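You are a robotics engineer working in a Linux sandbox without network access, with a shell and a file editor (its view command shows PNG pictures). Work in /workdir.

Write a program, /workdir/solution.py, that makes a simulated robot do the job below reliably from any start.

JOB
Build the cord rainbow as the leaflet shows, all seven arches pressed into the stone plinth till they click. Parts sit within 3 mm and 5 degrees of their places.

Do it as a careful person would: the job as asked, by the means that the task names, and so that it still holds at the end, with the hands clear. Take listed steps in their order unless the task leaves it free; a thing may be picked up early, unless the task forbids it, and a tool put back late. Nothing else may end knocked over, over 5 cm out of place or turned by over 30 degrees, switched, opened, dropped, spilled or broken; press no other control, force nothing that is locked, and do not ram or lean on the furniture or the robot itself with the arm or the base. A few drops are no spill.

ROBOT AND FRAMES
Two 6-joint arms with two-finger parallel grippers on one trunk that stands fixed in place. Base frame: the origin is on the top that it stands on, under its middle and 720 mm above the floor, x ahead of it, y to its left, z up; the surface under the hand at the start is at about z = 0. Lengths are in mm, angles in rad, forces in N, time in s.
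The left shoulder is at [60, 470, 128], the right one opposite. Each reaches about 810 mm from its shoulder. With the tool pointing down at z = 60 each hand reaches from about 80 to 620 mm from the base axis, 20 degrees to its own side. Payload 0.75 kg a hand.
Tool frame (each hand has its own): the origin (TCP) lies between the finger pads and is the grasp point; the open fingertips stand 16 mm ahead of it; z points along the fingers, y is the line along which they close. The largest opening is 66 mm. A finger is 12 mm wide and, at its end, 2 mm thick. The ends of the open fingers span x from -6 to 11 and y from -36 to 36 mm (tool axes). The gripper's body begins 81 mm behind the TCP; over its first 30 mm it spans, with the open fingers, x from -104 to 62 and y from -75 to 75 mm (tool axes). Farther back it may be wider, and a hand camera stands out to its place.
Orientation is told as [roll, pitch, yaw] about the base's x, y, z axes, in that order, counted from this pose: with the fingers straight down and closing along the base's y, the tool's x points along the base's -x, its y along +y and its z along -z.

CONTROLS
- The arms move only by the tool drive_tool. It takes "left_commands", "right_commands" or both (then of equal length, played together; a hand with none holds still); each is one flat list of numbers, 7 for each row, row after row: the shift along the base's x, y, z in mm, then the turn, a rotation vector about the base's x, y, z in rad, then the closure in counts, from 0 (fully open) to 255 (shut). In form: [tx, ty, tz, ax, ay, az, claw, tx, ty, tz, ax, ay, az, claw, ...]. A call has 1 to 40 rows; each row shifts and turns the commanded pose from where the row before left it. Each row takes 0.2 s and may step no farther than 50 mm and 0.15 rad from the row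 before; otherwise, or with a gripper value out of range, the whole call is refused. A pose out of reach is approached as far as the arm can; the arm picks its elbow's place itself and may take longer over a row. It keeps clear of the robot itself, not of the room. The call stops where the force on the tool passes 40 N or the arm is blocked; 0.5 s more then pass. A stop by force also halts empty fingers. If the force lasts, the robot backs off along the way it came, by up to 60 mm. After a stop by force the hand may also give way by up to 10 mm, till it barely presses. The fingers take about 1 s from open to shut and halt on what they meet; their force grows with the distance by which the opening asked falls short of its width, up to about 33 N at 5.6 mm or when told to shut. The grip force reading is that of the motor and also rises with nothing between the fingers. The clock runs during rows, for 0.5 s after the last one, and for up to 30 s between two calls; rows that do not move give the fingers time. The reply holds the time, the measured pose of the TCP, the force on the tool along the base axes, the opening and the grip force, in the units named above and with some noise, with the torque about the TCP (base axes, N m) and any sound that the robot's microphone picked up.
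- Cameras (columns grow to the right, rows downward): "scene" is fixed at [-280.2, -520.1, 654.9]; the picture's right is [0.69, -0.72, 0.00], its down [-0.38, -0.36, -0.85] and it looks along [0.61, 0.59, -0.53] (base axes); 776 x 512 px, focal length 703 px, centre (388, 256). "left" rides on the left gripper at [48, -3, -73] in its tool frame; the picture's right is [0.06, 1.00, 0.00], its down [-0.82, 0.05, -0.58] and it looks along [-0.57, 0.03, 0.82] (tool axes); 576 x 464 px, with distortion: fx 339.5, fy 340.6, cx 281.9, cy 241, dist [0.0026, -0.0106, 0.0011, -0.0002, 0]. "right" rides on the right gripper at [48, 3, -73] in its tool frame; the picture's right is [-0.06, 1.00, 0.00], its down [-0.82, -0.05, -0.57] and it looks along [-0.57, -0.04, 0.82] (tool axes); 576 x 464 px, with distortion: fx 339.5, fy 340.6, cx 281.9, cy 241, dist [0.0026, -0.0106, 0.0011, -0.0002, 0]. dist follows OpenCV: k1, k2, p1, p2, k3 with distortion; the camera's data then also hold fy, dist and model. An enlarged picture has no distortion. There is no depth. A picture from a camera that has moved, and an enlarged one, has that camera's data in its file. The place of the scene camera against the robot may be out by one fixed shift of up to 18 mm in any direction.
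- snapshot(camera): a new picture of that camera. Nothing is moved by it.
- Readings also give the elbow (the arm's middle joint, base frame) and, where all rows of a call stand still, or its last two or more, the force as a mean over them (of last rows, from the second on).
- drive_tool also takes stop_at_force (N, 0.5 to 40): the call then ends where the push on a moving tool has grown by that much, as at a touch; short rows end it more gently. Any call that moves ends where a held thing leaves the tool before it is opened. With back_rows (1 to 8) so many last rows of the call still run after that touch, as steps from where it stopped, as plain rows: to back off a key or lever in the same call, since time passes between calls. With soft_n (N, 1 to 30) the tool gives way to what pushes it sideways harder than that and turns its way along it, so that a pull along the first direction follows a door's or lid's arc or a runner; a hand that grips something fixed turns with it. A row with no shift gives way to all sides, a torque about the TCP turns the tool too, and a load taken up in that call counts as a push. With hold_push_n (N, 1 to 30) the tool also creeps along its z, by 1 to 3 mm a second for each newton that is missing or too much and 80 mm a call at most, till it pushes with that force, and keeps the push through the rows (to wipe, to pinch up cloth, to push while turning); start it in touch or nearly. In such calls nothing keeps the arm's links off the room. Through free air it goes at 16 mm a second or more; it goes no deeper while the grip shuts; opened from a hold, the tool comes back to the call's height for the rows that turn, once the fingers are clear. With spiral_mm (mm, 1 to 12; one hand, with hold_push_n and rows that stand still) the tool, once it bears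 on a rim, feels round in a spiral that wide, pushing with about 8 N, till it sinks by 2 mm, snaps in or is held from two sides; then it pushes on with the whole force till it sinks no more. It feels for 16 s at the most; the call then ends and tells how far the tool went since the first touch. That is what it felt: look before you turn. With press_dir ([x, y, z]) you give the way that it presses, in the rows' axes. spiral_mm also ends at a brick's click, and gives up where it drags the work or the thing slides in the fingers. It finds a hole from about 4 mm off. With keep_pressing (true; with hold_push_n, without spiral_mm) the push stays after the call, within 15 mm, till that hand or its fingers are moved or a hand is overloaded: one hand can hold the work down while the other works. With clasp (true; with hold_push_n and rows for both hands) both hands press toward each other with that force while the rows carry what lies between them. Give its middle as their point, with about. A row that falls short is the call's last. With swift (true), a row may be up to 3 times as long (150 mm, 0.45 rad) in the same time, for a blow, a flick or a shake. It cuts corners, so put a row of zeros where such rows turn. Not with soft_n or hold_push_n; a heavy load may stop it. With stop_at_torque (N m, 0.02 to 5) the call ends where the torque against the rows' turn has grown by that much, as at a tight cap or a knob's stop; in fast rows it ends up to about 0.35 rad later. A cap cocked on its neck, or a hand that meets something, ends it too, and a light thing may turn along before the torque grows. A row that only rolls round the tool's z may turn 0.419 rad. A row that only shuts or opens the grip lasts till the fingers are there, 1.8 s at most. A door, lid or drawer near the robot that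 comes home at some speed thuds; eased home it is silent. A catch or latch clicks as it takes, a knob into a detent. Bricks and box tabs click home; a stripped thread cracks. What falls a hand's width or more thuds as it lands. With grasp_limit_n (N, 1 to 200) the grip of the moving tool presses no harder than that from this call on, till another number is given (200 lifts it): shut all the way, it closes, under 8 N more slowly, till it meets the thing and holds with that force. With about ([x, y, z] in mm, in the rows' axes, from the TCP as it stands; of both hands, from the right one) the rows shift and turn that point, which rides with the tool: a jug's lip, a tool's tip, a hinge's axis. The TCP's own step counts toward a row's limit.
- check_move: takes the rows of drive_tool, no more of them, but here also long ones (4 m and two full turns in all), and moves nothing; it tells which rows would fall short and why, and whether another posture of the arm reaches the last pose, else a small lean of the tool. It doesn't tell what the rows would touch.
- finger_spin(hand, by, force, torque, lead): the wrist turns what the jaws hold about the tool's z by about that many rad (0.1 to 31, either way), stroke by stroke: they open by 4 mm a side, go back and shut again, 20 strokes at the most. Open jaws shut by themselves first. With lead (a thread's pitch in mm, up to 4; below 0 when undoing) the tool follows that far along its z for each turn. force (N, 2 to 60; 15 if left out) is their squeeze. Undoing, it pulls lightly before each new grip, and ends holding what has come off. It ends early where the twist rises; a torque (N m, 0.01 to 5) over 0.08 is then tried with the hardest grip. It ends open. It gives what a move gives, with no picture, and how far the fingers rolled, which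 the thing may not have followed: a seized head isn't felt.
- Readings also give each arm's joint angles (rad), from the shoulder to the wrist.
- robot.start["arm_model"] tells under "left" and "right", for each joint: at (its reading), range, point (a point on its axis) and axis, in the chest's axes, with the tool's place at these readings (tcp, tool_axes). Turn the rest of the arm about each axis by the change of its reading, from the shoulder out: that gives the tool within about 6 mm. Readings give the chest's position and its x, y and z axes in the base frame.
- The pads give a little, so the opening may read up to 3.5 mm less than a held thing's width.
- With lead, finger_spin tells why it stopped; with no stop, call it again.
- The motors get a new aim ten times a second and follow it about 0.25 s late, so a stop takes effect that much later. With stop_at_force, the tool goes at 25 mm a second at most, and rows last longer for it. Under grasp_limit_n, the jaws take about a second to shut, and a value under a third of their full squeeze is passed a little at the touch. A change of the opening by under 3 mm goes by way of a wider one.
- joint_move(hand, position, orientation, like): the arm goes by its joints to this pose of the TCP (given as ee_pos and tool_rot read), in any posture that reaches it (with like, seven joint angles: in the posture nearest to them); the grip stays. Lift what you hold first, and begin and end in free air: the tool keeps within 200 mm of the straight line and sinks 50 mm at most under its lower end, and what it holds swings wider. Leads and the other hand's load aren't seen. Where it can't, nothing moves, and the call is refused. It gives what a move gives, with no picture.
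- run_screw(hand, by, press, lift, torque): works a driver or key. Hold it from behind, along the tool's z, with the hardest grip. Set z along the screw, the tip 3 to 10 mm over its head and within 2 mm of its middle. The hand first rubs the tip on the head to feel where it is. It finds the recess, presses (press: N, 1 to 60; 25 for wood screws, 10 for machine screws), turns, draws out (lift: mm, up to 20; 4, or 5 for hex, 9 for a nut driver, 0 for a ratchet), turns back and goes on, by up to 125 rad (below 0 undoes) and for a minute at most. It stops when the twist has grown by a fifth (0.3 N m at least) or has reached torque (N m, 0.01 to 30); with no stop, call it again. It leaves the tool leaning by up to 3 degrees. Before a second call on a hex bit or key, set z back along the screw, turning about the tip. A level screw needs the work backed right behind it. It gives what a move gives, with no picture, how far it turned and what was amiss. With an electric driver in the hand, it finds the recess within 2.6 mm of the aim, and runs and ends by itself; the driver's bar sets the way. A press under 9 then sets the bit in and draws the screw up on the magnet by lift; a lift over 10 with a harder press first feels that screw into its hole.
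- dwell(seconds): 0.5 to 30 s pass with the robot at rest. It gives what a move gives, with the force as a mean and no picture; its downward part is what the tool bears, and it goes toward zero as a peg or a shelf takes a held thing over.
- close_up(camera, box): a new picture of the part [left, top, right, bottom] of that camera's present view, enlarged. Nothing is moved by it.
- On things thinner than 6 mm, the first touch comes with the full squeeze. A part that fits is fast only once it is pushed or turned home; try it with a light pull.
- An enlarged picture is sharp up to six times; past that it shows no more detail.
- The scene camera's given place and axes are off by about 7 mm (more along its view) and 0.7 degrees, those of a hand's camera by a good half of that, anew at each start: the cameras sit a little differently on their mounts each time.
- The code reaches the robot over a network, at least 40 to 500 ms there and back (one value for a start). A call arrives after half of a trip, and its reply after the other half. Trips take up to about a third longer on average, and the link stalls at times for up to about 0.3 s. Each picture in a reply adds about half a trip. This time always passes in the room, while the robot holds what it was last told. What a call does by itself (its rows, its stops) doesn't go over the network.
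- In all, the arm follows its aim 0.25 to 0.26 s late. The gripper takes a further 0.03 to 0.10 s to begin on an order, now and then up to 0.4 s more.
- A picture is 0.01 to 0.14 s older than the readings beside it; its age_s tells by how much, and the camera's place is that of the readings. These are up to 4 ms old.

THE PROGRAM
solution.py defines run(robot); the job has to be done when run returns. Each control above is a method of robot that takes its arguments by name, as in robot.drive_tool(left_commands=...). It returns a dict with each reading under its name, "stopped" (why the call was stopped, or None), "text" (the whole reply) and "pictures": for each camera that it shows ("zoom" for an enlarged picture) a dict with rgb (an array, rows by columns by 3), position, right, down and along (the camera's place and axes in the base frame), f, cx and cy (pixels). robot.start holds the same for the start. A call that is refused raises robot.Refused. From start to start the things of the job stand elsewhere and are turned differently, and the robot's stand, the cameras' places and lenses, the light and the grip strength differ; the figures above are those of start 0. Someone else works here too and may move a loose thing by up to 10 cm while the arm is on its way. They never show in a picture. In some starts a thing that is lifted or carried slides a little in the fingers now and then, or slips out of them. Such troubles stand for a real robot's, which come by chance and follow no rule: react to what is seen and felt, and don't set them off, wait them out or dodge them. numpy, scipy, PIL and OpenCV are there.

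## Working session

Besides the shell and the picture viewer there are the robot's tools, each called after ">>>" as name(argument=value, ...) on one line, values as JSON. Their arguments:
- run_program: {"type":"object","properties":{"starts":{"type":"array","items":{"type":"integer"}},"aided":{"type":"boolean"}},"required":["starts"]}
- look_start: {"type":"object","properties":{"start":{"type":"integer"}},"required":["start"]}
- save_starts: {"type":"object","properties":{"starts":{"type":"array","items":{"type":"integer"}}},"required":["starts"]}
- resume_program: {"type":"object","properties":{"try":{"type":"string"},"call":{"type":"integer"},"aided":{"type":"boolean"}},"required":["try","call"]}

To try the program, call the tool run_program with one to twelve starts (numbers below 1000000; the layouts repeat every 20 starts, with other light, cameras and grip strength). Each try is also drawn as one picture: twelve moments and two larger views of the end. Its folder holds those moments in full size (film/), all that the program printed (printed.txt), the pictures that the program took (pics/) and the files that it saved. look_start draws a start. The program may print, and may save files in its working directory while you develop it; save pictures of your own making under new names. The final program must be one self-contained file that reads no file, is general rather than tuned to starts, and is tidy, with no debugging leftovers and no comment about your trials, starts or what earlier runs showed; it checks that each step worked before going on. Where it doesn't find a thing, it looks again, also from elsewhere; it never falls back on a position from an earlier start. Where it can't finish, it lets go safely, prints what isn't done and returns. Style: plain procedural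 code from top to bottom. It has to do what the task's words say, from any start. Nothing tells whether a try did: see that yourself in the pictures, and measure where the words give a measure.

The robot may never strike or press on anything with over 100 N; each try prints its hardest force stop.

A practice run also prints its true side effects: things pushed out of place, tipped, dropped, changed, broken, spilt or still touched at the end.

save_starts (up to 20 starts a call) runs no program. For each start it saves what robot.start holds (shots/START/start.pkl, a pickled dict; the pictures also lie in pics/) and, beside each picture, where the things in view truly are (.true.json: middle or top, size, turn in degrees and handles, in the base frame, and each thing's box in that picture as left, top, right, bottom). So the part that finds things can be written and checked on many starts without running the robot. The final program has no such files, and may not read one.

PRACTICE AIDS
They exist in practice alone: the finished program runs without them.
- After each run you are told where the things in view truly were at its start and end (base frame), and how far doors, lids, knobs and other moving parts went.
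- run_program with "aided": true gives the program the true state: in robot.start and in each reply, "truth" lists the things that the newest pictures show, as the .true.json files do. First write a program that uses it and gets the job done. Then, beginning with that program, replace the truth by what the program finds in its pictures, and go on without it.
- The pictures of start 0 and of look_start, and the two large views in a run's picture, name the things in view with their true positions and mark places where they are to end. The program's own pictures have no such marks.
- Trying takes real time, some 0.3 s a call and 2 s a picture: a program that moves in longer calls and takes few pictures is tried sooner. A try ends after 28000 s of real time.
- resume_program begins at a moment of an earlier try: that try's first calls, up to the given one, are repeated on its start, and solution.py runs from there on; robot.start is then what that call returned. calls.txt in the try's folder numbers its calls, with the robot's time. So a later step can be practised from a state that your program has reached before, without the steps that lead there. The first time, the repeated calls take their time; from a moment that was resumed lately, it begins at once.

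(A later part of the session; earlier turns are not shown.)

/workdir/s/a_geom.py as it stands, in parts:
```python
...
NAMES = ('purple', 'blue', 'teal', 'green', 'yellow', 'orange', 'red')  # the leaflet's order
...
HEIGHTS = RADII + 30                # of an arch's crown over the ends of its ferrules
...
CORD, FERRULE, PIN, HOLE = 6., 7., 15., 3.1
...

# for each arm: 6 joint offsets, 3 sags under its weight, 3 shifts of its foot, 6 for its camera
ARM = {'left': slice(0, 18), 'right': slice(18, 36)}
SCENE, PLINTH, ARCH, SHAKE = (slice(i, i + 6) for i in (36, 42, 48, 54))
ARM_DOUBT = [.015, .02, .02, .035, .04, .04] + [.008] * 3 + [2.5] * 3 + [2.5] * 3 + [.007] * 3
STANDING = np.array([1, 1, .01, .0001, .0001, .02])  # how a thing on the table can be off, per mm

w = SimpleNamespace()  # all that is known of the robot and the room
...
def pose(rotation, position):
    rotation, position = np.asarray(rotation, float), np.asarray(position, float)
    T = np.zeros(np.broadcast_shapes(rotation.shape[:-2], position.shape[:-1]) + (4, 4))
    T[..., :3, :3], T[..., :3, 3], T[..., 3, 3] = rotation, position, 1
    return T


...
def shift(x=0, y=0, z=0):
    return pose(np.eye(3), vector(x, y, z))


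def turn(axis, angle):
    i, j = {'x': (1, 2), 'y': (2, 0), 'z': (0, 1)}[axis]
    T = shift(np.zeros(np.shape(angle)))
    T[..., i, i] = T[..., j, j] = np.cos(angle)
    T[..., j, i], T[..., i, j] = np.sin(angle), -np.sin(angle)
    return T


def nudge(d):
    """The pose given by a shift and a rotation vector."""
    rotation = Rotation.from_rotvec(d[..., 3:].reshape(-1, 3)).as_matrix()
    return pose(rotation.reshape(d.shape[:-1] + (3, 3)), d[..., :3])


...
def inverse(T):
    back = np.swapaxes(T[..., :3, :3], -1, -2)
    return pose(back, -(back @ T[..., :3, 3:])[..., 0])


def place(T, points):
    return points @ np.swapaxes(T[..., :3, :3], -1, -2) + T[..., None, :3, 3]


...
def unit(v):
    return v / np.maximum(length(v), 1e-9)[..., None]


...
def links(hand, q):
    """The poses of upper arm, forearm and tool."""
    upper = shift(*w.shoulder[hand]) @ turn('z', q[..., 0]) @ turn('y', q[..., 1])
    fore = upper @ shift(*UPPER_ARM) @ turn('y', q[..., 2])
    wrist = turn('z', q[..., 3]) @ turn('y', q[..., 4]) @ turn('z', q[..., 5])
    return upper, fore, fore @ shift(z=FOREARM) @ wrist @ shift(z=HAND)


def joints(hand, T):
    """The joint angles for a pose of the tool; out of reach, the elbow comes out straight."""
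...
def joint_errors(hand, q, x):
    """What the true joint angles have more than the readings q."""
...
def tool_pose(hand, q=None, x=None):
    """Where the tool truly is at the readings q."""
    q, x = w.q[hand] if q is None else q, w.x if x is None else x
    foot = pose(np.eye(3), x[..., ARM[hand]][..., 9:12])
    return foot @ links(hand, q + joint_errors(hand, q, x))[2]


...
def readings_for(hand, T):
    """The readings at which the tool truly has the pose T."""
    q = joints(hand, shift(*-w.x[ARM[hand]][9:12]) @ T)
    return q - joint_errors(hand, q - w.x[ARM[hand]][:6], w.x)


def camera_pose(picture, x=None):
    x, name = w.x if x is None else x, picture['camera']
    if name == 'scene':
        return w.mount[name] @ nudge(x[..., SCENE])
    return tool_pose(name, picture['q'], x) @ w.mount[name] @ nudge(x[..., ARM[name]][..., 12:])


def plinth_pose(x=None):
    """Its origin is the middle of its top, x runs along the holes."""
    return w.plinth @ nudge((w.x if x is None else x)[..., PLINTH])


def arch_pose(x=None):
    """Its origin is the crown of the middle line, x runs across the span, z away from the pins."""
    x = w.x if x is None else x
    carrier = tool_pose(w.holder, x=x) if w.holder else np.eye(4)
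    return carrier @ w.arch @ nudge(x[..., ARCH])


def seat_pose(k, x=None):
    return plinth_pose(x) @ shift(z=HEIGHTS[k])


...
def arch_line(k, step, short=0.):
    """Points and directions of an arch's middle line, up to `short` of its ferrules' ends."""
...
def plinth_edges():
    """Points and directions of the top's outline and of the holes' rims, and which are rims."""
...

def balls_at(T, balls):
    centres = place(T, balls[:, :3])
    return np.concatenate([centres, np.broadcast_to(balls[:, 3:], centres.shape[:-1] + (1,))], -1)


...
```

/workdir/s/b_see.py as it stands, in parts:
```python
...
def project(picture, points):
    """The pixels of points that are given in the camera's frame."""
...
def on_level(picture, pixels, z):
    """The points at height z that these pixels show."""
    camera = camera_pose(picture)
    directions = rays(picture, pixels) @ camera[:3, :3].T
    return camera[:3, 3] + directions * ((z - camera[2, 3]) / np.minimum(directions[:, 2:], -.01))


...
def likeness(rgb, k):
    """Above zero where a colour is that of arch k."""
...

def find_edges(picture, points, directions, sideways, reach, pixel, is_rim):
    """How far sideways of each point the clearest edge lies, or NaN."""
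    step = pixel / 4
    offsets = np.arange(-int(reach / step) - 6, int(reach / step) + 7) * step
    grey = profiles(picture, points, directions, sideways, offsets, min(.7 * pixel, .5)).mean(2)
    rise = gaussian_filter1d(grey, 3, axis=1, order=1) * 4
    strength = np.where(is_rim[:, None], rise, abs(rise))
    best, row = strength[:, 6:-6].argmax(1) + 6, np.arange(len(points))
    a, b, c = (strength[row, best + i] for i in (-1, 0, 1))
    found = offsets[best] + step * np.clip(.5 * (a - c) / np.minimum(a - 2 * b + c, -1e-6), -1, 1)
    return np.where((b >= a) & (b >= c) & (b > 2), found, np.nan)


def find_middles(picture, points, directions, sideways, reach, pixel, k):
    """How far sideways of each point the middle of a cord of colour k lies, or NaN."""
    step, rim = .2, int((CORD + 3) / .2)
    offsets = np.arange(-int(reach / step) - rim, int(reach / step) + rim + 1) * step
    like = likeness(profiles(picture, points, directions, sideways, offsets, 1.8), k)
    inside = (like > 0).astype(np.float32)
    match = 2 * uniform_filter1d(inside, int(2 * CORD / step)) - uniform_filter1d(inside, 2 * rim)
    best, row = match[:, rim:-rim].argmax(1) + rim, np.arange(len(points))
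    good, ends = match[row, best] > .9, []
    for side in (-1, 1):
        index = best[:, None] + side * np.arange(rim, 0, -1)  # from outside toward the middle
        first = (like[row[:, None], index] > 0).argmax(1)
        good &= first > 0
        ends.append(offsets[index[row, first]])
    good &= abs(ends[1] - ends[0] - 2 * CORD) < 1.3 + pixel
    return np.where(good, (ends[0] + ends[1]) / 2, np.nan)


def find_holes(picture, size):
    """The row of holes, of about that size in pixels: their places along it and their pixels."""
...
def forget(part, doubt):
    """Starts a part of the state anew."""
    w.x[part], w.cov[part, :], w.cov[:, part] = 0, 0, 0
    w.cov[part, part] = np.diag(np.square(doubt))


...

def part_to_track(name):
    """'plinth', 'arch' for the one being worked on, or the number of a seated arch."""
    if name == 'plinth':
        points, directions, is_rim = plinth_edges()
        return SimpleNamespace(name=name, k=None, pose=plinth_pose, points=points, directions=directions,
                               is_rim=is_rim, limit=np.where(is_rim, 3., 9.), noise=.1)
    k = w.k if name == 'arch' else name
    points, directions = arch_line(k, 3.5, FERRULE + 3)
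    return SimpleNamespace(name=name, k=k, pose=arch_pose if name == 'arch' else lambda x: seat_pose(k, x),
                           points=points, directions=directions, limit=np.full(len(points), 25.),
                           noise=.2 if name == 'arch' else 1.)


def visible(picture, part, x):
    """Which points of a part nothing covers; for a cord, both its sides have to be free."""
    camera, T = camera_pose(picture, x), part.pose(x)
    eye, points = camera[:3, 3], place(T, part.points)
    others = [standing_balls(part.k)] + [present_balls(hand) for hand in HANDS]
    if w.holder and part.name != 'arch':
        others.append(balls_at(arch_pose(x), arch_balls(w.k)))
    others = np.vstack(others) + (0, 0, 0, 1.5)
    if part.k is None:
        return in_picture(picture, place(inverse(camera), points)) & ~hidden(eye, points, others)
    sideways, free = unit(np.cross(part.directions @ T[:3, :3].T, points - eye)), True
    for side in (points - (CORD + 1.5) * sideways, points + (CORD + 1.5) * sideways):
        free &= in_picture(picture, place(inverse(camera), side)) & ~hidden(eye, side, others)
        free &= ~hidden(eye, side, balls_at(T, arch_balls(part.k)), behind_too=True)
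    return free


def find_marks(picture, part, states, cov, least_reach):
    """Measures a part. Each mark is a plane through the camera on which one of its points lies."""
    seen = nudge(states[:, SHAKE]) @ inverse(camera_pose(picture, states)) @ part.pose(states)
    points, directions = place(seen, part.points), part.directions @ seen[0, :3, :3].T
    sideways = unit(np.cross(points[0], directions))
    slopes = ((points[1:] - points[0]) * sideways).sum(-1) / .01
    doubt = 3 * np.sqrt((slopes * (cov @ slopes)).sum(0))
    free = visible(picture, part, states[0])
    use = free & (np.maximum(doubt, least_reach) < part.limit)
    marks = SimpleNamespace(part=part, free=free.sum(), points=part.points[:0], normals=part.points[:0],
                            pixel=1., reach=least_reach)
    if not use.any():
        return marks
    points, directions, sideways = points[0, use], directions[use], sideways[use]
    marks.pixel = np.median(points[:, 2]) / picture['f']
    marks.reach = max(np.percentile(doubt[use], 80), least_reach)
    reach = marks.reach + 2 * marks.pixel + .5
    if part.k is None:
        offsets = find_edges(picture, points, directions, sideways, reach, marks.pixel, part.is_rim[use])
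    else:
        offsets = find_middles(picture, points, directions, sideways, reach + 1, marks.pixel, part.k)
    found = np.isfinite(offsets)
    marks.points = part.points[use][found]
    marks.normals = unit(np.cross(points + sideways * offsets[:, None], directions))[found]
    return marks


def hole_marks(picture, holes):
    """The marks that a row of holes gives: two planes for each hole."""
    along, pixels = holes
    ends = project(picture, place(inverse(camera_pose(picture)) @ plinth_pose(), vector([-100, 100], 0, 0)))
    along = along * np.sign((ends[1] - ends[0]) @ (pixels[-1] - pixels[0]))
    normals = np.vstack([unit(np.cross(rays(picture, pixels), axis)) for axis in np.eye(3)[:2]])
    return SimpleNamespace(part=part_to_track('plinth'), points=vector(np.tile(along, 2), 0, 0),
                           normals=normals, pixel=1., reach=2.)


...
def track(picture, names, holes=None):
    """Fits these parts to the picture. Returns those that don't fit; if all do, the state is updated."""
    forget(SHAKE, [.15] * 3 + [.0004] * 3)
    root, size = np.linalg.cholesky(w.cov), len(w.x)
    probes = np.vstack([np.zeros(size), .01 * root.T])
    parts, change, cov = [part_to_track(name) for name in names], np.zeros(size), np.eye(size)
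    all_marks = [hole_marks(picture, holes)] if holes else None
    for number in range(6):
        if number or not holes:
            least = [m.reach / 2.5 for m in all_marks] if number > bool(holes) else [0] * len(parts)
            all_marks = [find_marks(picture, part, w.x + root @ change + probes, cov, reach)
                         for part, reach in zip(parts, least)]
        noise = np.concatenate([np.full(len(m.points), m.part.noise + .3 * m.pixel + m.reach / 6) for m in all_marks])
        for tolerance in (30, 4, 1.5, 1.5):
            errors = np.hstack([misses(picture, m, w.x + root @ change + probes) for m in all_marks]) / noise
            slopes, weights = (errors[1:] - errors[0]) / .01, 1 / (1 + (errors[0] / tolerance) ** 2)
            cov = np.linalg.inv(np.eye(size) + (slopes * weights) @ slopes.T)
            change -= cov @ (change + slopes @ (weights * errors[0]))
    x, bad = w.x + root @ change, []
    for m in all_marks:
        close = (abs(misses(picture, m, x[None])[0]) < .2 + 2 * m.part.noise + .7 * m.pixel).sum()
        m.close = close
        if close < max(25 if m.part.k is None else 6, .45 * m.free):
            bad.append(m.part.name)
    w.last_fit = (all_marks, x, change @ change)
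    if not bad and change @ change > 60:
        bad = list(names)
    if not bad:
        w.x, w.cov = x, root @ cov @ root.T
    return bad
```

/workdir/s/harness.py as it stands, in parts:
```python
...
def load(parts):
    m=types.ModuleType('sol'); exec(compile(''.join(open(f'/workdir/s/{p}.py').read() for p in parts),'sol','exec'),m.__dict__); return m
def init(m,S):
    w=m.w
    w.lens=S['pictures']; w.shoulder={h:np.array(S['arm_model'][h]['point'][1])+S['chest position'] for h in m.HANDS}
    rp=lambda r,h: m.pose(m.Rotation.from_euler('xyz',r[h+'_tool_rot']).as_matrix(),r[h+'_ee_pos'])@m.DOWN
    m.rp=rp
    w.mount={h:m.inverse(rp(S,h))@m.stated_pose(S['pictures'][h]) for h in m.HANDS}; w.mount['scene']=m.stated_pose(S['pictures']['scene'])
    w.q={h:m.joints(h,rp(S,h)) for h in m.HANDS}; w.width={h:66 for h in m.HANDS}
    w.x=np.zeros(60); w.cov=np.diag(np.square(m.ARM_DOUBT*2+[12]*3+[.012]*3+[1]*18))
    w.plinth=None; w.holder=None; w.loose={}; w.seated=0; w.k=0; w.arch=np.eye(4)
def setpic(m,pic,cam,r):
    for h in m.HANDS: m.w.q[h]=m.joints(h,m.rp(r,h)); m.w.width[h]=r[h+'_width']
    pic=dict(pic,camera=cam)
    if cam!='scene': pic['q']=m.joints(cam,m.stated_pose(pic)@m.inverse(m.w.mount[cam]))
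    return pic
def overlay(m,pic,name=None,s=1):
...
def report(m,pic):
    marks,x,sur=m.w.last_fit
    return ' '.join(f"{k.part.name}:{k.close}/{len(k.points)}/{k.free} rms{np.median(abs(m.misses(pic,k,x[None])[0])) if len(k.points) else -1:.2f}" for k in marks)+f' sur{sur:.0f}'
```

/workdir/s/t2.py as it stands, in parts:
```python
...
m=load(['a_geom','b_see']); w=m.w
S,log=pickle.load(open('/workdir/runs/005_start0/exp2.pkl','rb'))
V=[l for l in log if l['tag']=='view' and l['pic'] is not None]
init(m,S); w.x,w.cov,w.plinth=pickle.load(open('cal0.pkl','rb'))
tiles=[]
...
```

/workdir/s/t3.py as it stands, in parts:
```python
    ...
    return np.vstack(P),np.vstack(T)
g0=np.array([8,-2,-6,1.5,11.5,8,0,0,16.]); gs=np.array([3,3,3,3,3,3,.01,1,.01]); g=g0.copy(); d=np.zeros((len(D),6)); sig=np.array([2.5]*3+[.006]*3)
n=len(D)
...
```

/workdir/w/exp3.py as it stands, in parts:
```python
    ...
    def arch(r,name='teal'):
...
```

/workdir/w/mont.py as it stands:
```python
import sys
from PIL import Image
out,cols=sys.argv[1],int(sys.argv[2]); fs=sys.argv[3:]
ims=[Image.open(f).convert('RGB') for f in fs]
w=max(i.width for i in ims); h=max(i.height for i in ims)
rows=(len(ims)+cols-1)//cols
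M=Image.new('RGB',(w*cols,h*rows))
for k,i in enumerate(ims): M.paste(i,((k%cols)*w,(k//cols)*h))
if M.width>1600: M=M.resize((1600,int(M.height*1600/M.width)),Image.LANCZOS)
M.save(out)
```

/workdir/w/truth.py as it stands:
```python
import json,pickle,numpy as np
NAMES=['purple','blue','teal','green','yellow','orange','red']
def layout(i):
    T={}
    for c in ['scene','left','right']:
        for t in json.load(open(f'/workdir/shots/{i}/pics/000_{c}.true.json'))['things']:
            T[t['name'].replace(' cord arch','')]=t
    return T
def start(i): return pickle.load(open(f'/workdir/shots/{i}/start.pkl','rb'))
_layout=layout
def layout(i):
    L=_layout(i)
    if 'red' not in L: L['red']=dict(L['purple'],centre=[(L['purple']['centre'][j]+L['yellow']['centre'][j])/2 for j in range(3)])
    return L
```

```bash
cd /workdir/s; sed -i 's/gs=np.array(\[3,3,3,3,3,3,.01,1,.01\])/gs=np.array([3,3,3,.01,3,.01,.01,.01,.01])/; s/g0=np.array(\[8,-2,-6,1.5,11.5,8,0,0,16.\])/g0=np.array([8.4,-1.4,-4.2,0,11.5,8,0,0,16.])/; s/sig=np.array(\[2.5\]\*3+\[.006\]\*3)/sig=np.array([2.5,2.5,5.5]+[.007]*3)/' t3.py; python3 t3.py | tail -4
python3 - <<'E'
s=open('a_geom.py').read()
s=s.replace("""# for each arm: 6 joint offsets, 3 sags under its weight, 3 shifts of its foot, 6 for its camera
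ARM = {'left': slice(0, 18), 'right': slice(18, 36)}
SCENE, PLINTH, ARCH, SHAKE = (slice(i, i + 6) for i in (36, 42, 48, 54))
ARM_DOUBT = [.015, .02, .02, .035, .04, .04] + [.008] * 3 + [2.5] * 3 + [2.5] * 3 + [.007] * 3
""","""# for each arm: 6 joint offsets, 3 sags, 3 shifts of its foot, 3 of its gripper, 6 for its camera
ARM = {'left': slice(0, 21), 'right': slice(21, 42)}
SCENE, PLINTH, ARCH, SHAKE = (slice(i, i + 6) for i in (42, 48, 54, 60))
ARM_DOUBT = ([.015, .02, .02, .035, .04, .04] + [.006] * 3 + [2.5] * 3 + [.8] * 3
             + [2.5, 2.5, 5.5] + [.007] * 3)
""")
s=s.replace("""    foot = pose(np.eye(3), x[..., ARM[hand]][..., 9:12])
    return foot @ links(hand, q + joint_errors(hand, q, x))[2]
""","""    foot, gripper = (pose(np.eye(3), x[..., ARM[hand]][..., i:i + 3]) for i in (9, 12))
    return foot @ links(hand, q + joint_errors(hand, q, x))[2] @ gripper
""")
s=s.replace("""    q = joints(hand, shift(*-w.x[ARM[hand]][9:12]) @ T)
    return q - joint_errors(hand, q - w.x[ARM[hand]][:6], w.x)
""","""    errors = w.x[ARM[hand]]
    q = joints(hand, shift(*-errors[9:12]) @ T @ shift(*-errors[12:15]))
    return q - joint_errors(hand, q - errors[:6], w.x)
""")
s=s.replace("[..., 12:])","[..., 15:])")
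s=s.replace('''def balls_at(T, balls):''','''def finger_edges(width):
    """Points and directions of the fingertips' outline, as their own camera sees it."""
    starts = np.array([(11.5, 8, 1), (8.4, 0, 16), (-1.4, 0, 16)]) + (0, width / 2, 0)
    ends = np.array([(8.4, 2, 16), (-1.4, 0, 16), (-4.2, 0, 1)]) + (0, width / 2, 0)
    points = (starts + np.linspace(.2, .85, 8)[:, None, None] * (ends - starts)).reshape(-1, 3)
    directions = np.tile(unit(ends - starts), (8, 1))
    return np.vstack([points, points * (1, -1, 1)]), np.vstack([directions, directions * (-1, 1, -1)])


def balls_at(T, balls):''')
open('a_geom.py','w').write(s)
s=open('b_see.py').read()
a=s.index('def part_to_track'); b=s.index('def visible')
s=s[:a]+'''def part_to_track(name, picture):
    """'plinth', 'fingers', 'arch' for the one being worked on, or the number of a seated arch."""
    part = SimpleNamespace(name=name, k=None, noise=.1, least=25)
    if name == 'plinth':
        part.points, part.directions, part.dark_inside = plinth_edges()
        part.pose, part.limit = plinth_pose, np.where(part.dark_inside, 3., 9.)
    elif name == 'fingers':
        part.points, part.directions = finger_edges(w.width[picture['camera']])
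        part.pose, part.limit = lambda x: tool_pose(picture['camera'], picture['q'], x), 20.
        part.dark_inside, part.least = np.ones(len(part.points), bool), 32
    else:
        part.k, part.limit, part.least = w.k if name == 'arch' else name, 25., 6
        part.points, part.directions = arch_line(part.k, 3.5, FERRULE + 3)
        part.pose, part.noise = (arch_pose, .2) if name == 'arch' else (lambda x: seat_pose(name, x), 1.)
    return part


'''+s[b:]
s=s.replace("""    camera, T = camera_pose(picture, x), part.pose(x)
""","""    if part.name == 'fingers':
        return np.ones(len(part.points), bool)
    camera, T = camera_pose(picture, x), part.pose(x)
""")
s=s.replace("part.is_rim[use]","part.dark_inside[use]").replace("pixel, is_rim)","pixel, dark_inside)").replace("np.where(is_rim[:, None]","np.where(dark_inside[:, None]")
s=s.replace("part_to_track('plinth')","part_to_track('plinth', picture)").replace("part_to_track(name) for","part_to_track(name, picture) for")
s=s.replace("max(25 if m.part.k is None else 6, .45 * m.free)","max(m.part.least, .45 * m.free)")
s+='''# ---------------------------------------------------------------- searching by colour

def cord_map(picture, k):
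    """For each pixel, how deep it lies in a patch of colour k; below zero outside of one."""
    if k not in picture.setdefault('maps', {}):
        mask = np.uint8(likeness(cv2.GaussianBlur(picture['rgb'].astype(np.float32), (0, 0), .8), k) > 0)
        mask = cv2.medianBlur(mask, 3)
        picture['maps'][k] = cv2.distanceTransform(mask, cv2.DIST_L2, 5) - cv2.distanceTransform(1 - mask, cv2.DIST_L2, 5)
    return picture['maps'][k]


def match(pictures, k, poses):
    """For each pose and picture, the share of arch k's line that lies on a cord of its colour."""
    line, shares = arch_line(k, HEIGHTS[k] / 8, FERRULE + 3)[0], []
    for picture in pictures:
        points = place(inverse(camera_pose(picture)) @ poses, line)
        radius = CORD * picture['f'] / np.maximum(points[..., 2], 30)
        depth = cord_map(picture, k)
        thickest = cv2.dilate(depth, np.ones((2 * int(min(np.median(radius), 25)) + 5,) * 2))
        where = np.moveaxis(project(picture, points)[..., ::-1], -1, 0)
        depth, thickest = (map_coordinates(m, where, order=1, cval=-99) / radius for m in (depth, thickest))
        good = np.exp(-np.minimum(depth - .9, 0) ** 2) * (thickest > .45) * (thickest < 1.9) * (points[..., 2] > 30)
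        shares.append(good.mean(1))
    return np.array(shares).T


def best_match(pictures, k, poses, spread):
    """The pose near these that matches best, and its share in each picture."""
    for scale in (1, .6, .35, .2):
        best = poses[np.argsort(-match(pictures, k, poses).sum(1))[:25]]
        poses = np.vstack([best, np.repeat(best, 20, 0) @ nudge(w.random.normal(size=(20 * len(best), 6)) * spread * scale)])
    shares = match(pictures, k, poses)
    return poses[shares.sum(1).argmax()], shares[shares.sum(1).argmax()]


def crown_spots(pictures, k, z):
    """Where on the table the crown of arch k could be, if it is at height z."""
    spots = [np.zeros((0, 3))]
    for picture in pictures:
        depth = cord_map(picture, k)
        pixels = np.argwhere((depth > 1.2) & (depth > cv2.dilate(depth, np.ones((3, 3))) - .6))[:, ::-1]
        if len(pixels):
            spots.append(on_level(picture, pixels, z))
    spots = np.unique(np.round(np.vstack(spots)[:, :2] / 7) * 7, axis=0)
    spots = spots[(spots[:, 0] > -50) & (spots[:, 0] < 600) & (abs(spots[:, 1]) < 750)]
    return spots[w.random.permutation(len(spots))[:700]]


def search_standing(pictures, k, level):
    """The best pose for arch k upright on that level, and its share in each picture."""
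    spots, yaws = crown_spots(pictures, k, level + HEIGHTS[k]), np.arange(16) * np.pi / 16
    if not len(spots):
        return None, np.zeros(len(pictures))
    poses = shift(*spots.T, level + HEIGHTS[k])[:, None] @ turn('z', yaws)
    return best_match(pictures, k, poses.reshape(-1, 4, 4), 4 * STANDING)


'''
open('b_see.py','w').write(s)
s=open('harness.py').read()
s=s.replace("w.x=np.zeros(60)","w.random=np.random.default_rng(0); w.x=np.zeros(66)")
open('harness.py','w').write(s)
E
cat > t1.py <<'E'
from harness import *
import time
from truth import layout
m=load(['a_geom','b_see']); w=m.w
S,log=pickle.load(open('/workdir/runs/005_start0/exp2.pkl','rb'))
V=[l for l in log if l['tag']=='view' and l['pic'] is not None]
K=np.r_[[1000]*9,[1]*9,[1000]*3]
for use in ([0,5,8,13,16,21,24,29],range(32)):
    init(m,S); pics=[]
    for i in use:
        l=V[i]
        pic=setpic(m,l['pic'],l['h'],l['r']); t=time.time(); pics.append(pic); pic['r']=l['r']
        holes=m.find_holes(pic,6.2*pic['f']/300)
        if w.plinth is None:
            P=m.on_level(pic,holes[1],34); a,b=np.polyfit(holes[0],P,1)
            w.plinth=m.shift(b[0],b[1],34)@m.turn('z',np.arctan2(a[1],a[0])); m.forget(m.PLINTH,30*m.STANDING)
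        bad=m.track(pic,['plinth'],holes)
        if bad: print(i,bad)
    for h in m.HANDS:
        ps=[p for p in pics if p['camera']==h]; mean=dict(ps[-1],rgb=np.mean([p['rgb'] for p in ps],0))
        print(w.x[m.ARM[h]]*K); print(m.track(mean,['fingers']),report(m,mean)); print(w.x[m.ARM[h]]*K)
    print(m.plinth_pose()[:3,3])
pickle.dump((w.x,w.cov,w.plinth),open('cal0.pkl','wb'))
L=layout(0)
for k in range(7):
    t=time.time(); use=[pics[i] for i in (0,5,16,20)]; T,sh=m.search_standing(use,k,22); t=time.time()-t
    print(m.NAMES[k],T[:3,3],np.degrees(np.arctan2(T[1,0],T[0,0]))%180,sh,L[m.NAMES[k]]['centre'],L[m.NAMES[k]]['yaw'],'%.1fs'%t); w.loose[k]=T
x0,c0=w.x.copy(),w.cov.copy()
for k in range(7):
    w.x,w.cov=x0.copy(),c0.copy(); w.k=k; w.arch=w.loose[k]; m.forget(m.ARCH,[2,2,2,.01,.01,.04]); n=0
    for i,p in enumerate(pics):
        setpic(m,p,p['camera'],p['r'])
        if m.match([p],k,w.arch[None])[0,0]<.6 or n>=6: continue
        bad=m.track(p,['arch']); n+=1
        if n==1: overlay(m,p,f'/workdir/w/o{k}.png',1.3)
        if n<3 or bad: print('  ',i,bad,report(m,p))
    T=m.arch_pose(); print(m.NAMES[k],T[:3,3]-[0,0,22+m.HEIGHTS[k]],np.degrees(m.Rotation.from_matrix(T[:3,:3]).as_euler('xyz')))
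E
python3 t1.py; cd ..; python3 w/mont.py w/a.png 2 w/o0.png w/o4.png w/o5.png w/o6.png
```

```text
1 [ 8.82 -1.09 -3.63  0.   12.01  8.    0.   -0.   16.  ] 
   [ 0.93  0.53 -1.29 -0.53  1.02 -1.  ] [-0.38 -0.14 -0.47  0.25 -0.31  1.86] [2.17 2.48 5.6  1.96 2.62 5.62] 0.9708333333333332 0.027142530834879608
[[ 3.8  -1.9   3.53  0.59  4.78  0.78]
 [-0.52 -0.13  0.92  1.31  0.33  4.78]]
[ -8.11  -6.5    9.8   13.32 -43.62  43.57  -0.17  -3.03  -2.17  -0.21  -0.12   0.46   0.06   0.37   0.13   3.63  -1.01   4.12   0.89   2.39   1.9 ]
[] fingers:48/48/48 rms0.03 sur0
[ -8.32  -6.25   9.49  13.22 -43.45  45.16  -0.2   -3.37  -2.1   -0.2   -0.21   0.58  -0.18   0.23   0.17   3.94  -1.52   3.8    0.61   3.11   0.58]
[  0.89  -3.22   7.94 -15.69 -28.36 -30.89   0.03  -2.25  -0.72   0.15   0.39  -0.48  -0.12   0.08  -0.05   0.84   1.2    0.97  13.18   4.13   1.11]
[] fingers:48/48/48 rms0.03 sur2
[  1.41  -4.28   9.1  -15.18 -28.64 -34.41   0.58  -1.74  -0.19   0.11   0.16  -0.41  -0.12   0.63  -0.07  -0.79   1.36   1.29  13.68   3.1    4.5 ]
[228.07  -2.8   34.  ]
[ -7.89  -6.96   9.8   13.55 -44.07  43.63  -0.03   0.01  -1.77  -0.32   0.5    0.65   0.07   0.31   0.16   3.03  -1.25   4.7    0.08   3.44   3.2 ]
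[] fingers:48/48/48 rms0.03 sur2
[ -7.88  -7.14   9.85  13.48 -43.78  46.49   0.13  -0.6   -1.92  -0.32   0.41   0.44  -0.6   -0.39   0.5    3.72  -1.58   3.8   -0.24   5.01   0.73]
[  1.93  -2.51   7.27 -16.92 -28.19 -30.93  -0.27  -2.89   0.95   0.27  -0.23   0.22  -0.15   0.06  -0.06   0.7    1.45   1.72  13.62   4.57   0.33]
[] fingers:48/48/48 rms0.03 sur4
[  2.12  -2.53   7.53 -16.78 -28.51 -35.83  -0.42  -2.9    0.83   0.26  -0.3    0.29  -0.52   1.24   0.29  -0.69   1.35   1.31  13.55   2.46   4.55]
[227.82  -2.98  33.99]
purple [246.27 186.02  71.99] 17.11418985697645 [0.   0.   0.92 0.53] [242.0, 185.0, 43.0] 20.0 0.2s
blue [ 332.48 -245.77   85.9 ] 41.61403882315335 [0.96 0.17 0.   0.  ] [327.0, -243.0, 50.0] 39.0 0.2s
teal [261.22 143.51  99.98] 20.314802483303076 [0.   0.   0.97 0.98] [257.0, 143.0, 57.0] 20.0 0.2s
green [ 303.9  -210.05  113.96] 39.073205216499545 [0.88 0.4  0.   0.  ] [300.0, -209.0, 64.0] 39.0 0.3s
yellow [218.75 260.93 128.07] 21.49907946960094 [0.   0.   0.92 0.61] [212.0, 267.0, 71.0] 20.0 0.3s
orange [ 276.01 -174.37  142.03] 39.14284334520139 [0.99 0.82 0.67 0.  ] [272.0, -175.0, 78.0] 39.0 0.3s
red [231.78 226.71 155.98] 19.533449507259398 [0.   0.   0.98 0.98] [227.0, 226.0, 85.0] 20.0 0.3s
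   16 ['arch'] arch:0/0/18 rms-1.00 sur0
   24 ['arch'] arch:0/0/15 rms-1.00 sur0
purple [246.77 185.31  -0.45] [ 0.05  0.03 17.49]
   0 [] arch:24/24/24 rms0.11 sur1
   9 [] arch:15/15/16 rms0.10 sur0
blue [ 332.21 -244.94    0.01] [-0.04 -0.19 39.41]
   16 ['arch'] arch:20/20/55 rms0.09 sur0
   17 ['arch'] arch:15/15/55 rms0.06 sur0
   19 ['arch'] arch:18/18/55 rms0.10 sur0
   20 ['arch'] arch:20/20/55 rms0.19 sur1
teal [261.42 143.45  -0.59] [-0.05 -0.14 19.67]
   0 [] arch:26/26/41 rms0.10 sur0
   10 [] arch:29/29/29 rms0.10 sur1
green [ 303.8  -209.62    0.17] [ 0.37 -0.01 39.29]
   16 ['arch'] arch:17/17/75 rms0.16 sur1
   17 [] arch:21/21/45 rms0.10 sur1
   24 ['arch'] arch:26/26/79 rms0.15 sur0
yellow [218.21 263.13   0.34] [ 0.09 -0.22 19.6 ]
   0 [] arch:85/85/93 rms0.10 sur0
   1 [] arch:93/93/93 rms0.10 sur1
orange [ 276.07 -174.61   -0.04] [-0.11 -0.14 39.11]
   16 [] arch:64/64/105 rms0.11 sur0
   17 [] arch:88/88/105 rms0.28 sur4
red [232.05 227.25  -0.56] [-0.33  0.36 19.14]
```

View /workdir/w/a.png

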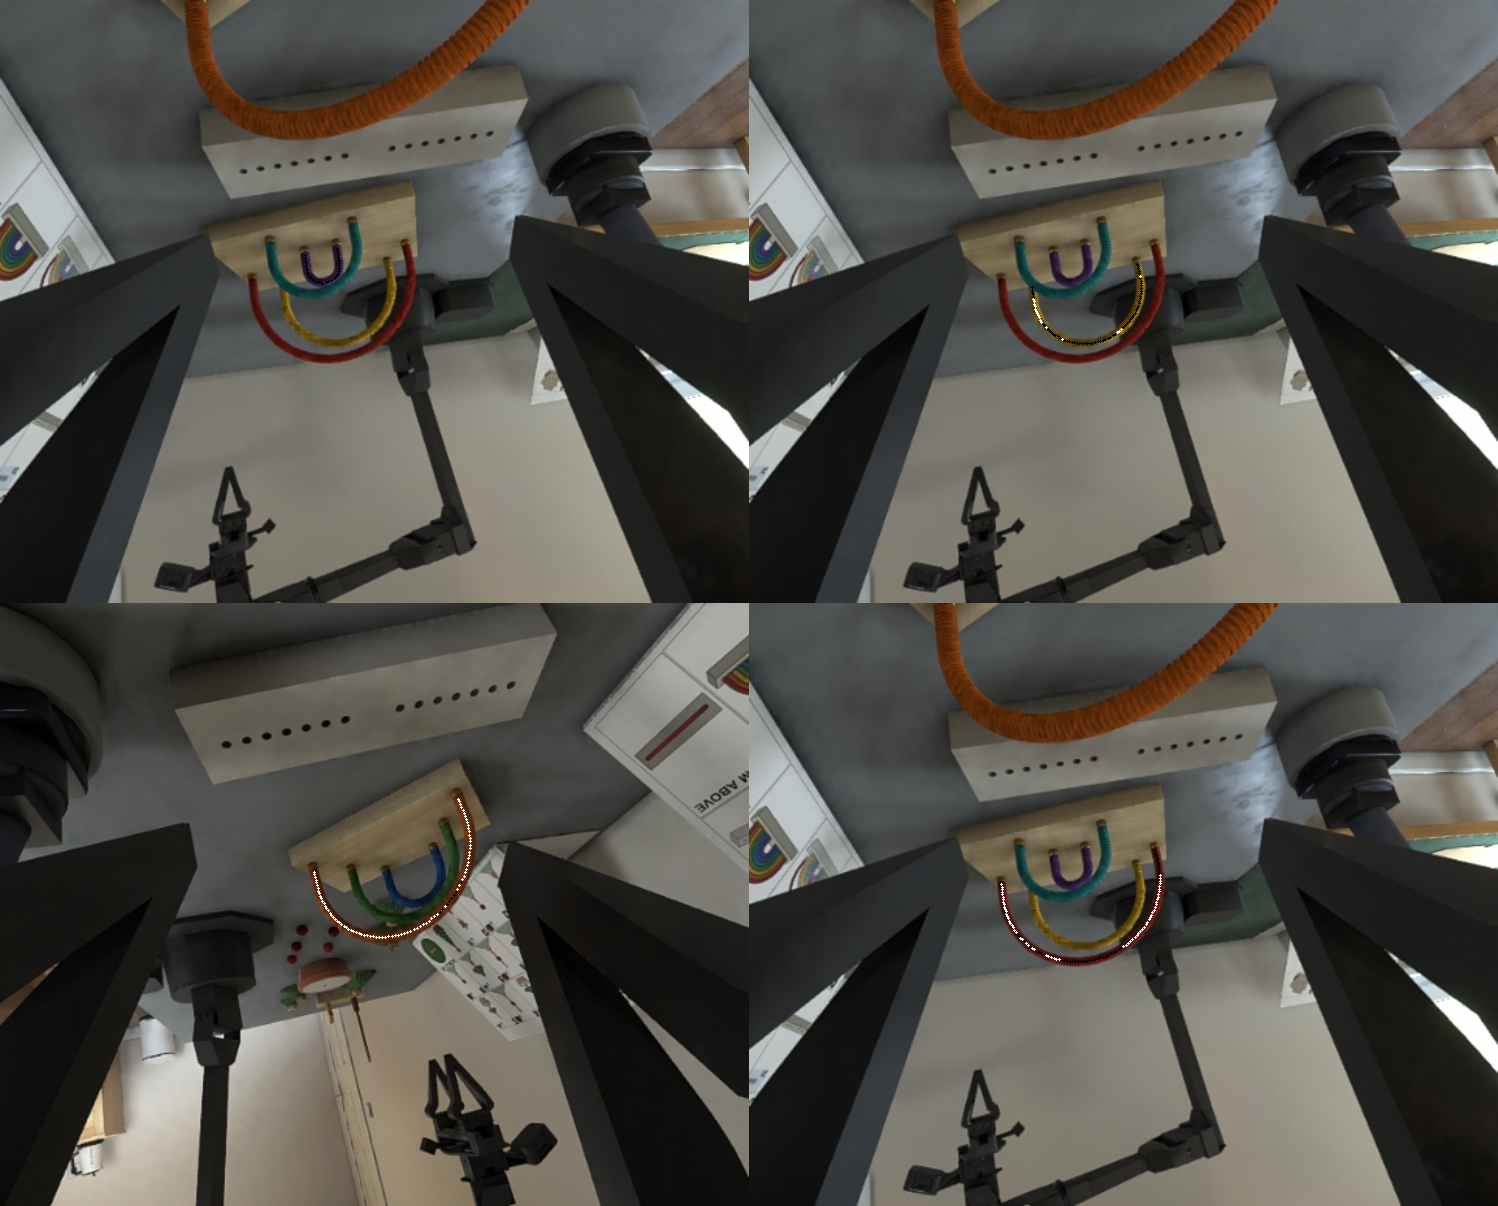

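```bash
cd /workdir/s; python3 - <<'E'
s=open('b_see.py').read()
s=s.replace("step, rim = .2, int((CORD + 3) / .2)","step, rim = .2, int((CORD + 3 + 2 * pixel) / .2)")
s=s.replace("good, ends = match[row, best] > .9, []","good, ends = match[row, best] > .85, []")
s=s.replace("good &= abs(ends[1] - ends[0] - 2 * CORD) < 1.3 + pixel","good &= abs(ends[1] - ends[0] - 2 * CORD - 1.5 * pixel) < 1.3 + 2 * pixel  # colours bleed")
open('b_see.py','w').write(s)
s=open('a_geom.py').read()
s=s.replace("(11.5, 8, 1), (8.4, 0, 16), (-1.4, 0, 16)","(12, 8, 1), (8.8, 0, 16), (-1.1, 0, 16)").replace("(8.4, 2, 16), (-1.4, 0, 16), (-4.2, 0, 1)","(8.8, 2, 16), (-1.1, 0, 16), (-3.6, 0, 1)")
open('a_geom.py','w').write(s)
E
python3 t1.py | tail -21; cd ..; cut -c1-120 runs/009_start5/printed.txt | sed -n '11,67p'
```

```text
   21 ['arch'] arch:8/8/27 rms0.04 sur0
teal [261.21 143.48  -0.04] [ 0.03  0.   19.89]
   0 [] arch:24/24/41 rms0.11 sur0
   10 [] arch:21/21/29 rms0.04 sur0
green [ 303.87 -209.53    0.15] [ 0.1   0.04 39.36]
   16 ['arch'] arch:24/24/75 rms0.21 sur1
   17 ['arch'] arch:6/6/44 rms0.32 sur0
   18 ['arch'] arch:5/5/32 rms0.11 sur0
   19 ['arch'] arch:3/3/44 rms0.22 sur0
   20 ['arch'] arch:2/2/33 rms0.31 sur0
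   22 ['arch'] arch:3/3/27 rms0.53 sur1
yellow [218.7  261.34   0.05] [-0.01 -0.01 21.43]
   0 [] arch:59/59/93 rms0.10 sur0
   1 [] arch:73/73/93 rms0.10 sur1
orange [ 276.14 -174.54    0.  ] [-0.14 -0.08 39.12]
   16 ['arch'] arch:29/29/105 rms0.24 sur0
   17 ['arch'] arch:34/34/105 rms0.29 sur2
   18 ['arch'] arch:28/28/83 rms0.12 sur0
   19 ['arch'] arch:20/20/70 rms0.29 sur1
   20 ['arch'] arch:21/21/105 rms0.20 sur0
red [231.68 226.95  -0.12] [-0.05 -0.11 17.09]
all 9.0 [-0.1  1.  -5.2  5.5  1.6  0.4] [17.7  2.6  2.3 -4.3  0.8  1. ] 
all 9.8 [ 0.   2.8 -6.1  5.7  1.6  1.1] [19.1  3.8  1.2 -3.1  2.3  1.8] 
all 10.6 [ 0.4  0.5 -8.3 -0.1  2.4  2.8] [20.2  9.1  1.4  4.3  2.9  1.6] 
all 11.4 [ 1.8  2.9 -9.5  1.4  3.6  4.2] [20.3  9.7  0.6  4.3  3.3  1.7] 
all 12.2 [  1.9   4.3 -11.4   3.    5.3   0.3] [21.7 11.3  0.5  4.1  3.1  7.1] 
all 13.0 [  0.8   1.6 -13.2   3.6   4.4   1. ] [24.3 17.   0.3  5.1  5.5  7.9] 
all 13.8 [  0.2   3.1 -13.6   3.7   4.1  -0.1] [26.5 18.5 -1.3  6.4  7.3 10.5] 
all 14.6 [ -1.    4.8 -14.4   5.2   5.7  -1.3] [29.1 19.8 -2.5  6.5  7.2 13.2] 
all 15.5 [  0.1  -0.8 -10.7  -0.1  -0.1  -0.6] [29.5 28.4 -8.2 13.2 14.5 14. ] 
all 16.3 [  1.5   1.7 -12.3   1.4   1.4   0.9] [29.6 28.9 -8.6 13.2 14.5 14. ] 
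all 17.1 [  3.1   3.9 -14.7   0.8   3.    1.6] [29.5 29.7 -8.3 15.4 14.4 14.7] 
all 17.9 [  0.8   5.2 -14.7   3.9   3.2  -0. ] [ 33.3  31.4 -10.2  13.8  15.7  17.9] 
big+ 19.0 [  3.1   0.7 -12.6   3.3   3.4  -2.9] [331.1  35.9 -12.3  14.3  15.5  20.8] 
big- 20.2 [ -6.9   2.4 -12.4   1.6   4.    1.4] [ 41.   34.2 -12.5  16.1  14.9  16.5] 
big+ 21.3 [  3.1   0.6 -11.5   2.5   2.9  -1.2] [331.1  36.  -13.4  15.1  16.   19.1] 
big- 22.5 [-4.8  1.2 -9.8 -0.7  3.   2.6] [ 39.   35.4 -15.1  18.4  15.9  15.3] 
big+ 23.6 [  6.5   1.  -11.1   1.    3.3   1.5] [327.7  35.6 -13.8  16.7  15.6  16.4] 
big- 24.8 [-4.6 -0.4 -9.1 -2.7  1.5  1.1] [ 38.7  37.1 -15.8  20.3  17.4  16.8] 
zero 25.6 [262.9, -309.4, 337.4] [-12.  47.  28.] 
tiny 26.6 [263.0, -309.4, 337.5] [-12.  47.  28.] 
tiny 27.6 [263.1, -309.4, 337.6] [-12.  47.  28.] 
tiny 28.6 [263.1, -309.4, 337.7] [-12.  47.  28.] 
tiny 29.6 [263.2, -309.2, 337.7] [-12.  47.  28.] 
tiny 30.6 [263.3, -309.3, 337.8] [-12.  47.  26.] 
tiny 31.6 [263.4, -309.3, 337.8] [-12.  47.  26.] 
tiny 32.6 [263.4, -309.4, 337.8] [-12.  47.  26.] 
tiny 33.6 [263.5, -309.4, 337.9] [-12.  47.  26.] 
y.5 34.6 [263.5, -309.4, 337.9] [-14.  47.  26.] 
y.5 35.6 [263.6, -309.3, 337.8] [-14.  47.  23.] 
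y.5 36.7 [263.7, -309.2, 337.9] [-14.  47.  24.] 
y.5 37.7 [263.7, -309.2, 338.0] [-14.  47.  24.] 
y.5 38.7 [263.7, -308.2, 337.4] [-16.  49.  23.] 
y.5 39.7 [263.7, -308.1, 337.6] [-14.  49.  23.] 
y.5 40.7 [263.3, -307.2, 337.2] [-16.  49.  23.] 
y.5 41.7 [263.4, -307.2, 337.3] [-16.  49.  23.] 
y.5 42.7 [263.4, -307.1, 337.3] [-16.  49.  23.] 
y.5 43.7 [263.0, -306.3, 337.3] [-16.  49.  23.] 
y.5 44.7 [263.8, -305.8, 337.1] [-16.  51.  23.] 
y.5 45.8 [263.7, -304.8, 336.7] [-17.  51.  23.] 
y.1x5 47.6 [263.8, -304.6, 337.1] [-16.  51.  23.] 
y.1x5 49.5 [263.6, -303.8, 337.2] [-16.  51.  23.] 
y.1x5 51.3 [263.8, -303.6, 337.3] [-16.  49.  23.] 
y.1x5 53.1 [263.8, -303.0, 337.2] [-17.  51.  23.] 
y.1x5 54.9 [264.3, -302.4, 337.1] [-17.  51.  23.] 
y.1x5 56.7 [264.4, -302.3, 337.3] [-17.  51.  23.] 
y.1x5 58.5 [264.1, -301.4, 337.3] [-17.  51.  23.] 
y.1x5 60.3 [264.2, -301.3, 337.4] [-17.  51.  23.] 
z-2 61.3 [264.1, -300.9, 337.4] [-16.  49.  23.] 
z-2 62.3 [264.5, -300.4, 335.8] [-16.  49.  23.] 
z-2 63.3 [265.3, -300.0, 333.1] [-17.  51.  23.] 
z-2 64.3 [265.7, -299.7, 330.6] [-18.  51.  21.] 
z-2 65.3 [266.3, -299.0, 327.1] [-19.  52.  23.] 
z-2 66.4 [266.6, -298.5, 324.2] [-21.  54.  23.] 
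z-2 67.4 [266.6, -298.3, 321.8] [-23.  54.  23.] 
z-2 68.4 [267.1, -298.0, 318.7] [-24.  58.  23.] 
z-2 69.4 [266.6, -297.5, 316.4] [-24.  58.  23.] 
z-2 70.4 [266.8, -297.0, 314.6] [-26.  59.  23.] 
```

```bash
cd /workdir; cat w/exp4.py | cut -c1-220; cut -c1-150 runs/008_start2/printed.txt | head -50
```

```text
def run(robot):
    S=robot.start; h='right'; a=arm(S,h); cmd=[read_pose(S,h)]
    np.set_printoptions(precision=1,suppress=True,linewidth=200)
    def go(qc,extra=1,tag='',n=1):
        T=fk(a,qc); d=T[:3,3]-cmd[0][:3,3]; w=lg(T[:3,:3]@cmd[0][:3,:3].T)
        r=robot.drive_tool(**{h+'_commands':[*map(float,d/n),*map(float,w/n),0]*n+[0]*7*extra}); cmd[0]=T
        q=ik(a,read_pose(r,h),qc)[0]; print(tag,(qc-q)*1000,(q-a['at'])*1000,r['stopped'] or '')
        return q
    q=ik(a,cmd[0],a['at'])[0]
    for i in range(3): go(q,tag='still')
    for i in range(16): q[0]+=.0015; go(q,tag='j0')
    for i in range(4): go(q,tag='still')
    for i in range(12): q+=np.array([1.5,3,-2,1.5,1.5,1.5])/1000; go(q,tag='all')
    for i in range(8): q+=np.array([1.5,3,-2,1.5,1.5,1.5])/1000; go(q,extra=5,tag='all long')
    for i in range(4):
        q[0]+=.3; go(q,tag='big+',n=4,extra=2); go(q,tag='still'); q[0]-=.3; go(q,tag='big-',n=4,extra=2);go(q,tag='still')
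    r=robot.drive_tool(right_commands=[0,0,-10,0,0,0,0]*3,left_commands=[0,0,10,0,0,0,0]*3)
    print(r['text'])
still [0. 0. 0. 0. 0. 0.] [ 0.  -0.4  1.   0.2 -0.2  0.7] 
still [ 0.  -0.   0.4 -0.  -0.3  0. ] [ 0.  -0.4  0.7  0.2  0.2  0.7] 
still [ 0.  -0.   0.4 -0.  -0.3  0. ] [ 0.  -0.4  0.7  0.2  0.2  0.7] 
j0 [ 1.5 -0.1  0.7  0.  -0.7  0. ] [ 0.  -0.3  0.3  0.2  0.5  0.7] 
j0 [ 3.  -0.1  0.7  0.  -0.7  0. ] [ 0.  -0.3  0.3  0.2  0.5  0.7] 
j0 [ 4.5 -0.1  0.7  0.  -0.7  2. ] [ 0.  -0.3  0.3  0.2  0.5 -1.3] 
j0 [ 1.9 -0.8  2.   1.  -1.5  1.1] [ 4.1  0.3 -1.  -0.8  1.3 -0.4] 
j0 [ 3.4 -0.7  2.   1.  -1.5  1.1] [ 4.1  0.3 -1.  -0.8  1.3 -0.4] 
j0 [ 0.5 -0.2  1.8  1.2 -1.  -0.4] [ 8.5 -0.2 -0.8 -1.   0.8  1. ] 
j0 [ 2.  -0.2  1.8  1.2 -1.  -0.4] [ 8.5 -0.2 -0.8 -1.   0.8  1. ] 
j0 [-0.6 -0.3  0.6  1.2  0.4 -2.5] [12.7 -0.1  0.4 -1.  -0.6  3.2] 
j0 [ 0.9 -0.3  0.6  1.2  0.4 -2.5] [12.7 -0.1  0.4 -1.  -0.6  3.2] 
j0 [ 1.7 -0.8  0.7  1.  -0.2 -1.2] [13.3  0.4  0.3 -0.7  0.   1.8] 
j0 [-0.1 -0.3  0.9  1.  -0.9  1.5] [16.6 -0.1  0.1 -0.8  0.7 -0.9] 
j0 [-1.6 -0.4  0.7  1.  -0.6 -1.5] [19.7 -0.1  0.4 -0.7  0.4  2.2] 
j0 [-3.2 -0.4  0.4  0.9 -0.2 -4.6] [22.7 -0.   0.7 -0.7  0.   5.3] 
j0 [-2.1 -0.5  0.8  0.9 -0.5 -4.9] [23.1  0.1  0.2 -0.7  0.4  5.6] 
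j0 [-4.1 -0.5  1.4  0.9 -1.2 -3.5] [26.6  0.1 -0.4 -0.7  1.   4.2] 
j0 [-2.3 -0.4  1.   1.  -0.9 -1.1] [26.3 -0.   0.  -0.7  0.7  1.8] 
still [-2.4 -0.   0.7  1.  -0.9 -1.2] [26.4 -0.4  0.3 -0.7  0.7  1.9] 
still [-2.4 -0.   0.3  1.  -0.6 -1.2] [26.4 -0.4  0.7 -0.7  0.4  1.9] 
still [-2.4 -0.   0.3  1.  -0.6 -1.2] [26.4 -0.4  0.7 -0.7  0.4  1.9] 
still [-2.4  0.  -0.   1.  -0.3 -1.2] [26.4 -0.4  1.1 -0.7  0.1  1.9] 
all [-0.9  3.  -1.7  2.5  0.9  0.3] [26.4 -0.4  0.7 -0.7  0.4  1.9] 
all [ 0.8  3.1 -2.4  1.2  1.7  0.6] [26.2  2.5 -0.5  2.   1.2  3.1] 
all [ 2.5  5.5 -3.5  2.7  2.9  2.3] [26.   3.1 -1.5  2.   1.4  2.9] 
all [ 3.7  8.3 -5.   4.2  4.1  3.5] [26.3  3.3 -1.9  2.   1.8  3.2] 
all [ 2.5 10.  -6.5  5.7  6.3  1.3] [29.   4.5 -2.4  2.   1.   6.8] 
all [ 2.4  8.7 -7.4 -1.3  3.   1. ] [30.7  8.9 -3.6 10.6  5.9  8.6] 
all [-1.6 11.9 -9.2  0.3  5.1 -2.9] [36.1  8.6 -3.7 10.4  5.2 14. ] 
all [ -1.   10.  -10.5   0.4   6.   -2.4] [37.  13.6 -4.5 11.8  5.8 15.1] 
all [  0.4  12.2 -10.7   1.9   6.5  -1.1] [37.2 14.4 -6.2 11.8  6.8 15.3] 
all [  2.6  10.8 -10.4  -0.1   4.9   0.6] [36.5 18.8 -8.5 15.4  9.9 15.1] 
all [  1.9  13.4 -11.4   1.9   7.7   1. ] [38.6 19.2 -9.5 14.8  8.6 16.2] 
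all [ 0.2  6.6 -6.6  3.5  1.7  0.3] [ 41.8  28.9 -16.4  14.7  16.1  18.3] 
all long [ 1.2 10.  -7.5  3.3  3.3  1.1] [ 42.4  28.6 -17.4  16.4  16.   19.1] 
all long [ 3.2 10.2 -8.7  2.   4.4  2.8] [ 41.8  31.3 -18.2  19.2  16.4  18.9] 
all long [ 0.5  9.1 -7.5  4.8  4.5  0.3] [ 46.   35.5 -21.4  18.   17.8  22.9] 
all long [ 1.5  9.2 -6.8  5.   5.5  1.1] [ 46.5  38.4 -24.1  19.2  18.3  23.6] 
all long [ 3.6 10.1 -6.   2.1  5.3  4.5] [ 45.9  40.4 -27.   23.6  20.   21.7] 
all long [ 4.9 12.7 -7.6  3.6  6.9  5.7] [ 46.2  40.9 -27.4  23.6  19.9  22. ] 
all long [ 0.7  6.6 -8.   1.5  4.6  1.1] [ 51.9  50.  -29.   27.2  23.8  28.1] 
all long [ 0.1  8.3 -8.7  2.8  6.2 -1.5] [ 53.9  51.3 -30.2  27.5  23.6  32.2] 
big+ [ 7.2  6.8 -6.3 -1.3 -1.9  1.8] [346.8  52.8 -32.6  31.5  31.7  28.8] 
still [ 7.1  6.3 -4.8 -1.3 -2.9  1.7] [346.9  53.3 -34.1  31.5  32.7  29. ] 
big- [  6.3   2.5   7.6   0.9 -10.2  13. ] [ 47.7  57.1 -46.6  29.3  40.1  17.7] 
still [  6.5   1.8   8.9   0.9 -10.9  13.2] [ 47.5  57.8 -47.9  29.3  40.7  17.5] 
big+ [ 5.9  3.4  0.8  3.7 -4.   6.3] [348.1  56.2 -39.8  26.5  33.8  24.4] 
still [ 6.1  2.4  1.3  3.1 -5.4  6.4] [347.9  57.2 -40.2  27.1  35.3  24.3] 
big- [-0.9  2.7 -2.7 -1.9 -1.3  7.7] [ 54.9  56.9 -36.2  32.1  31.1  23. ] 
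```

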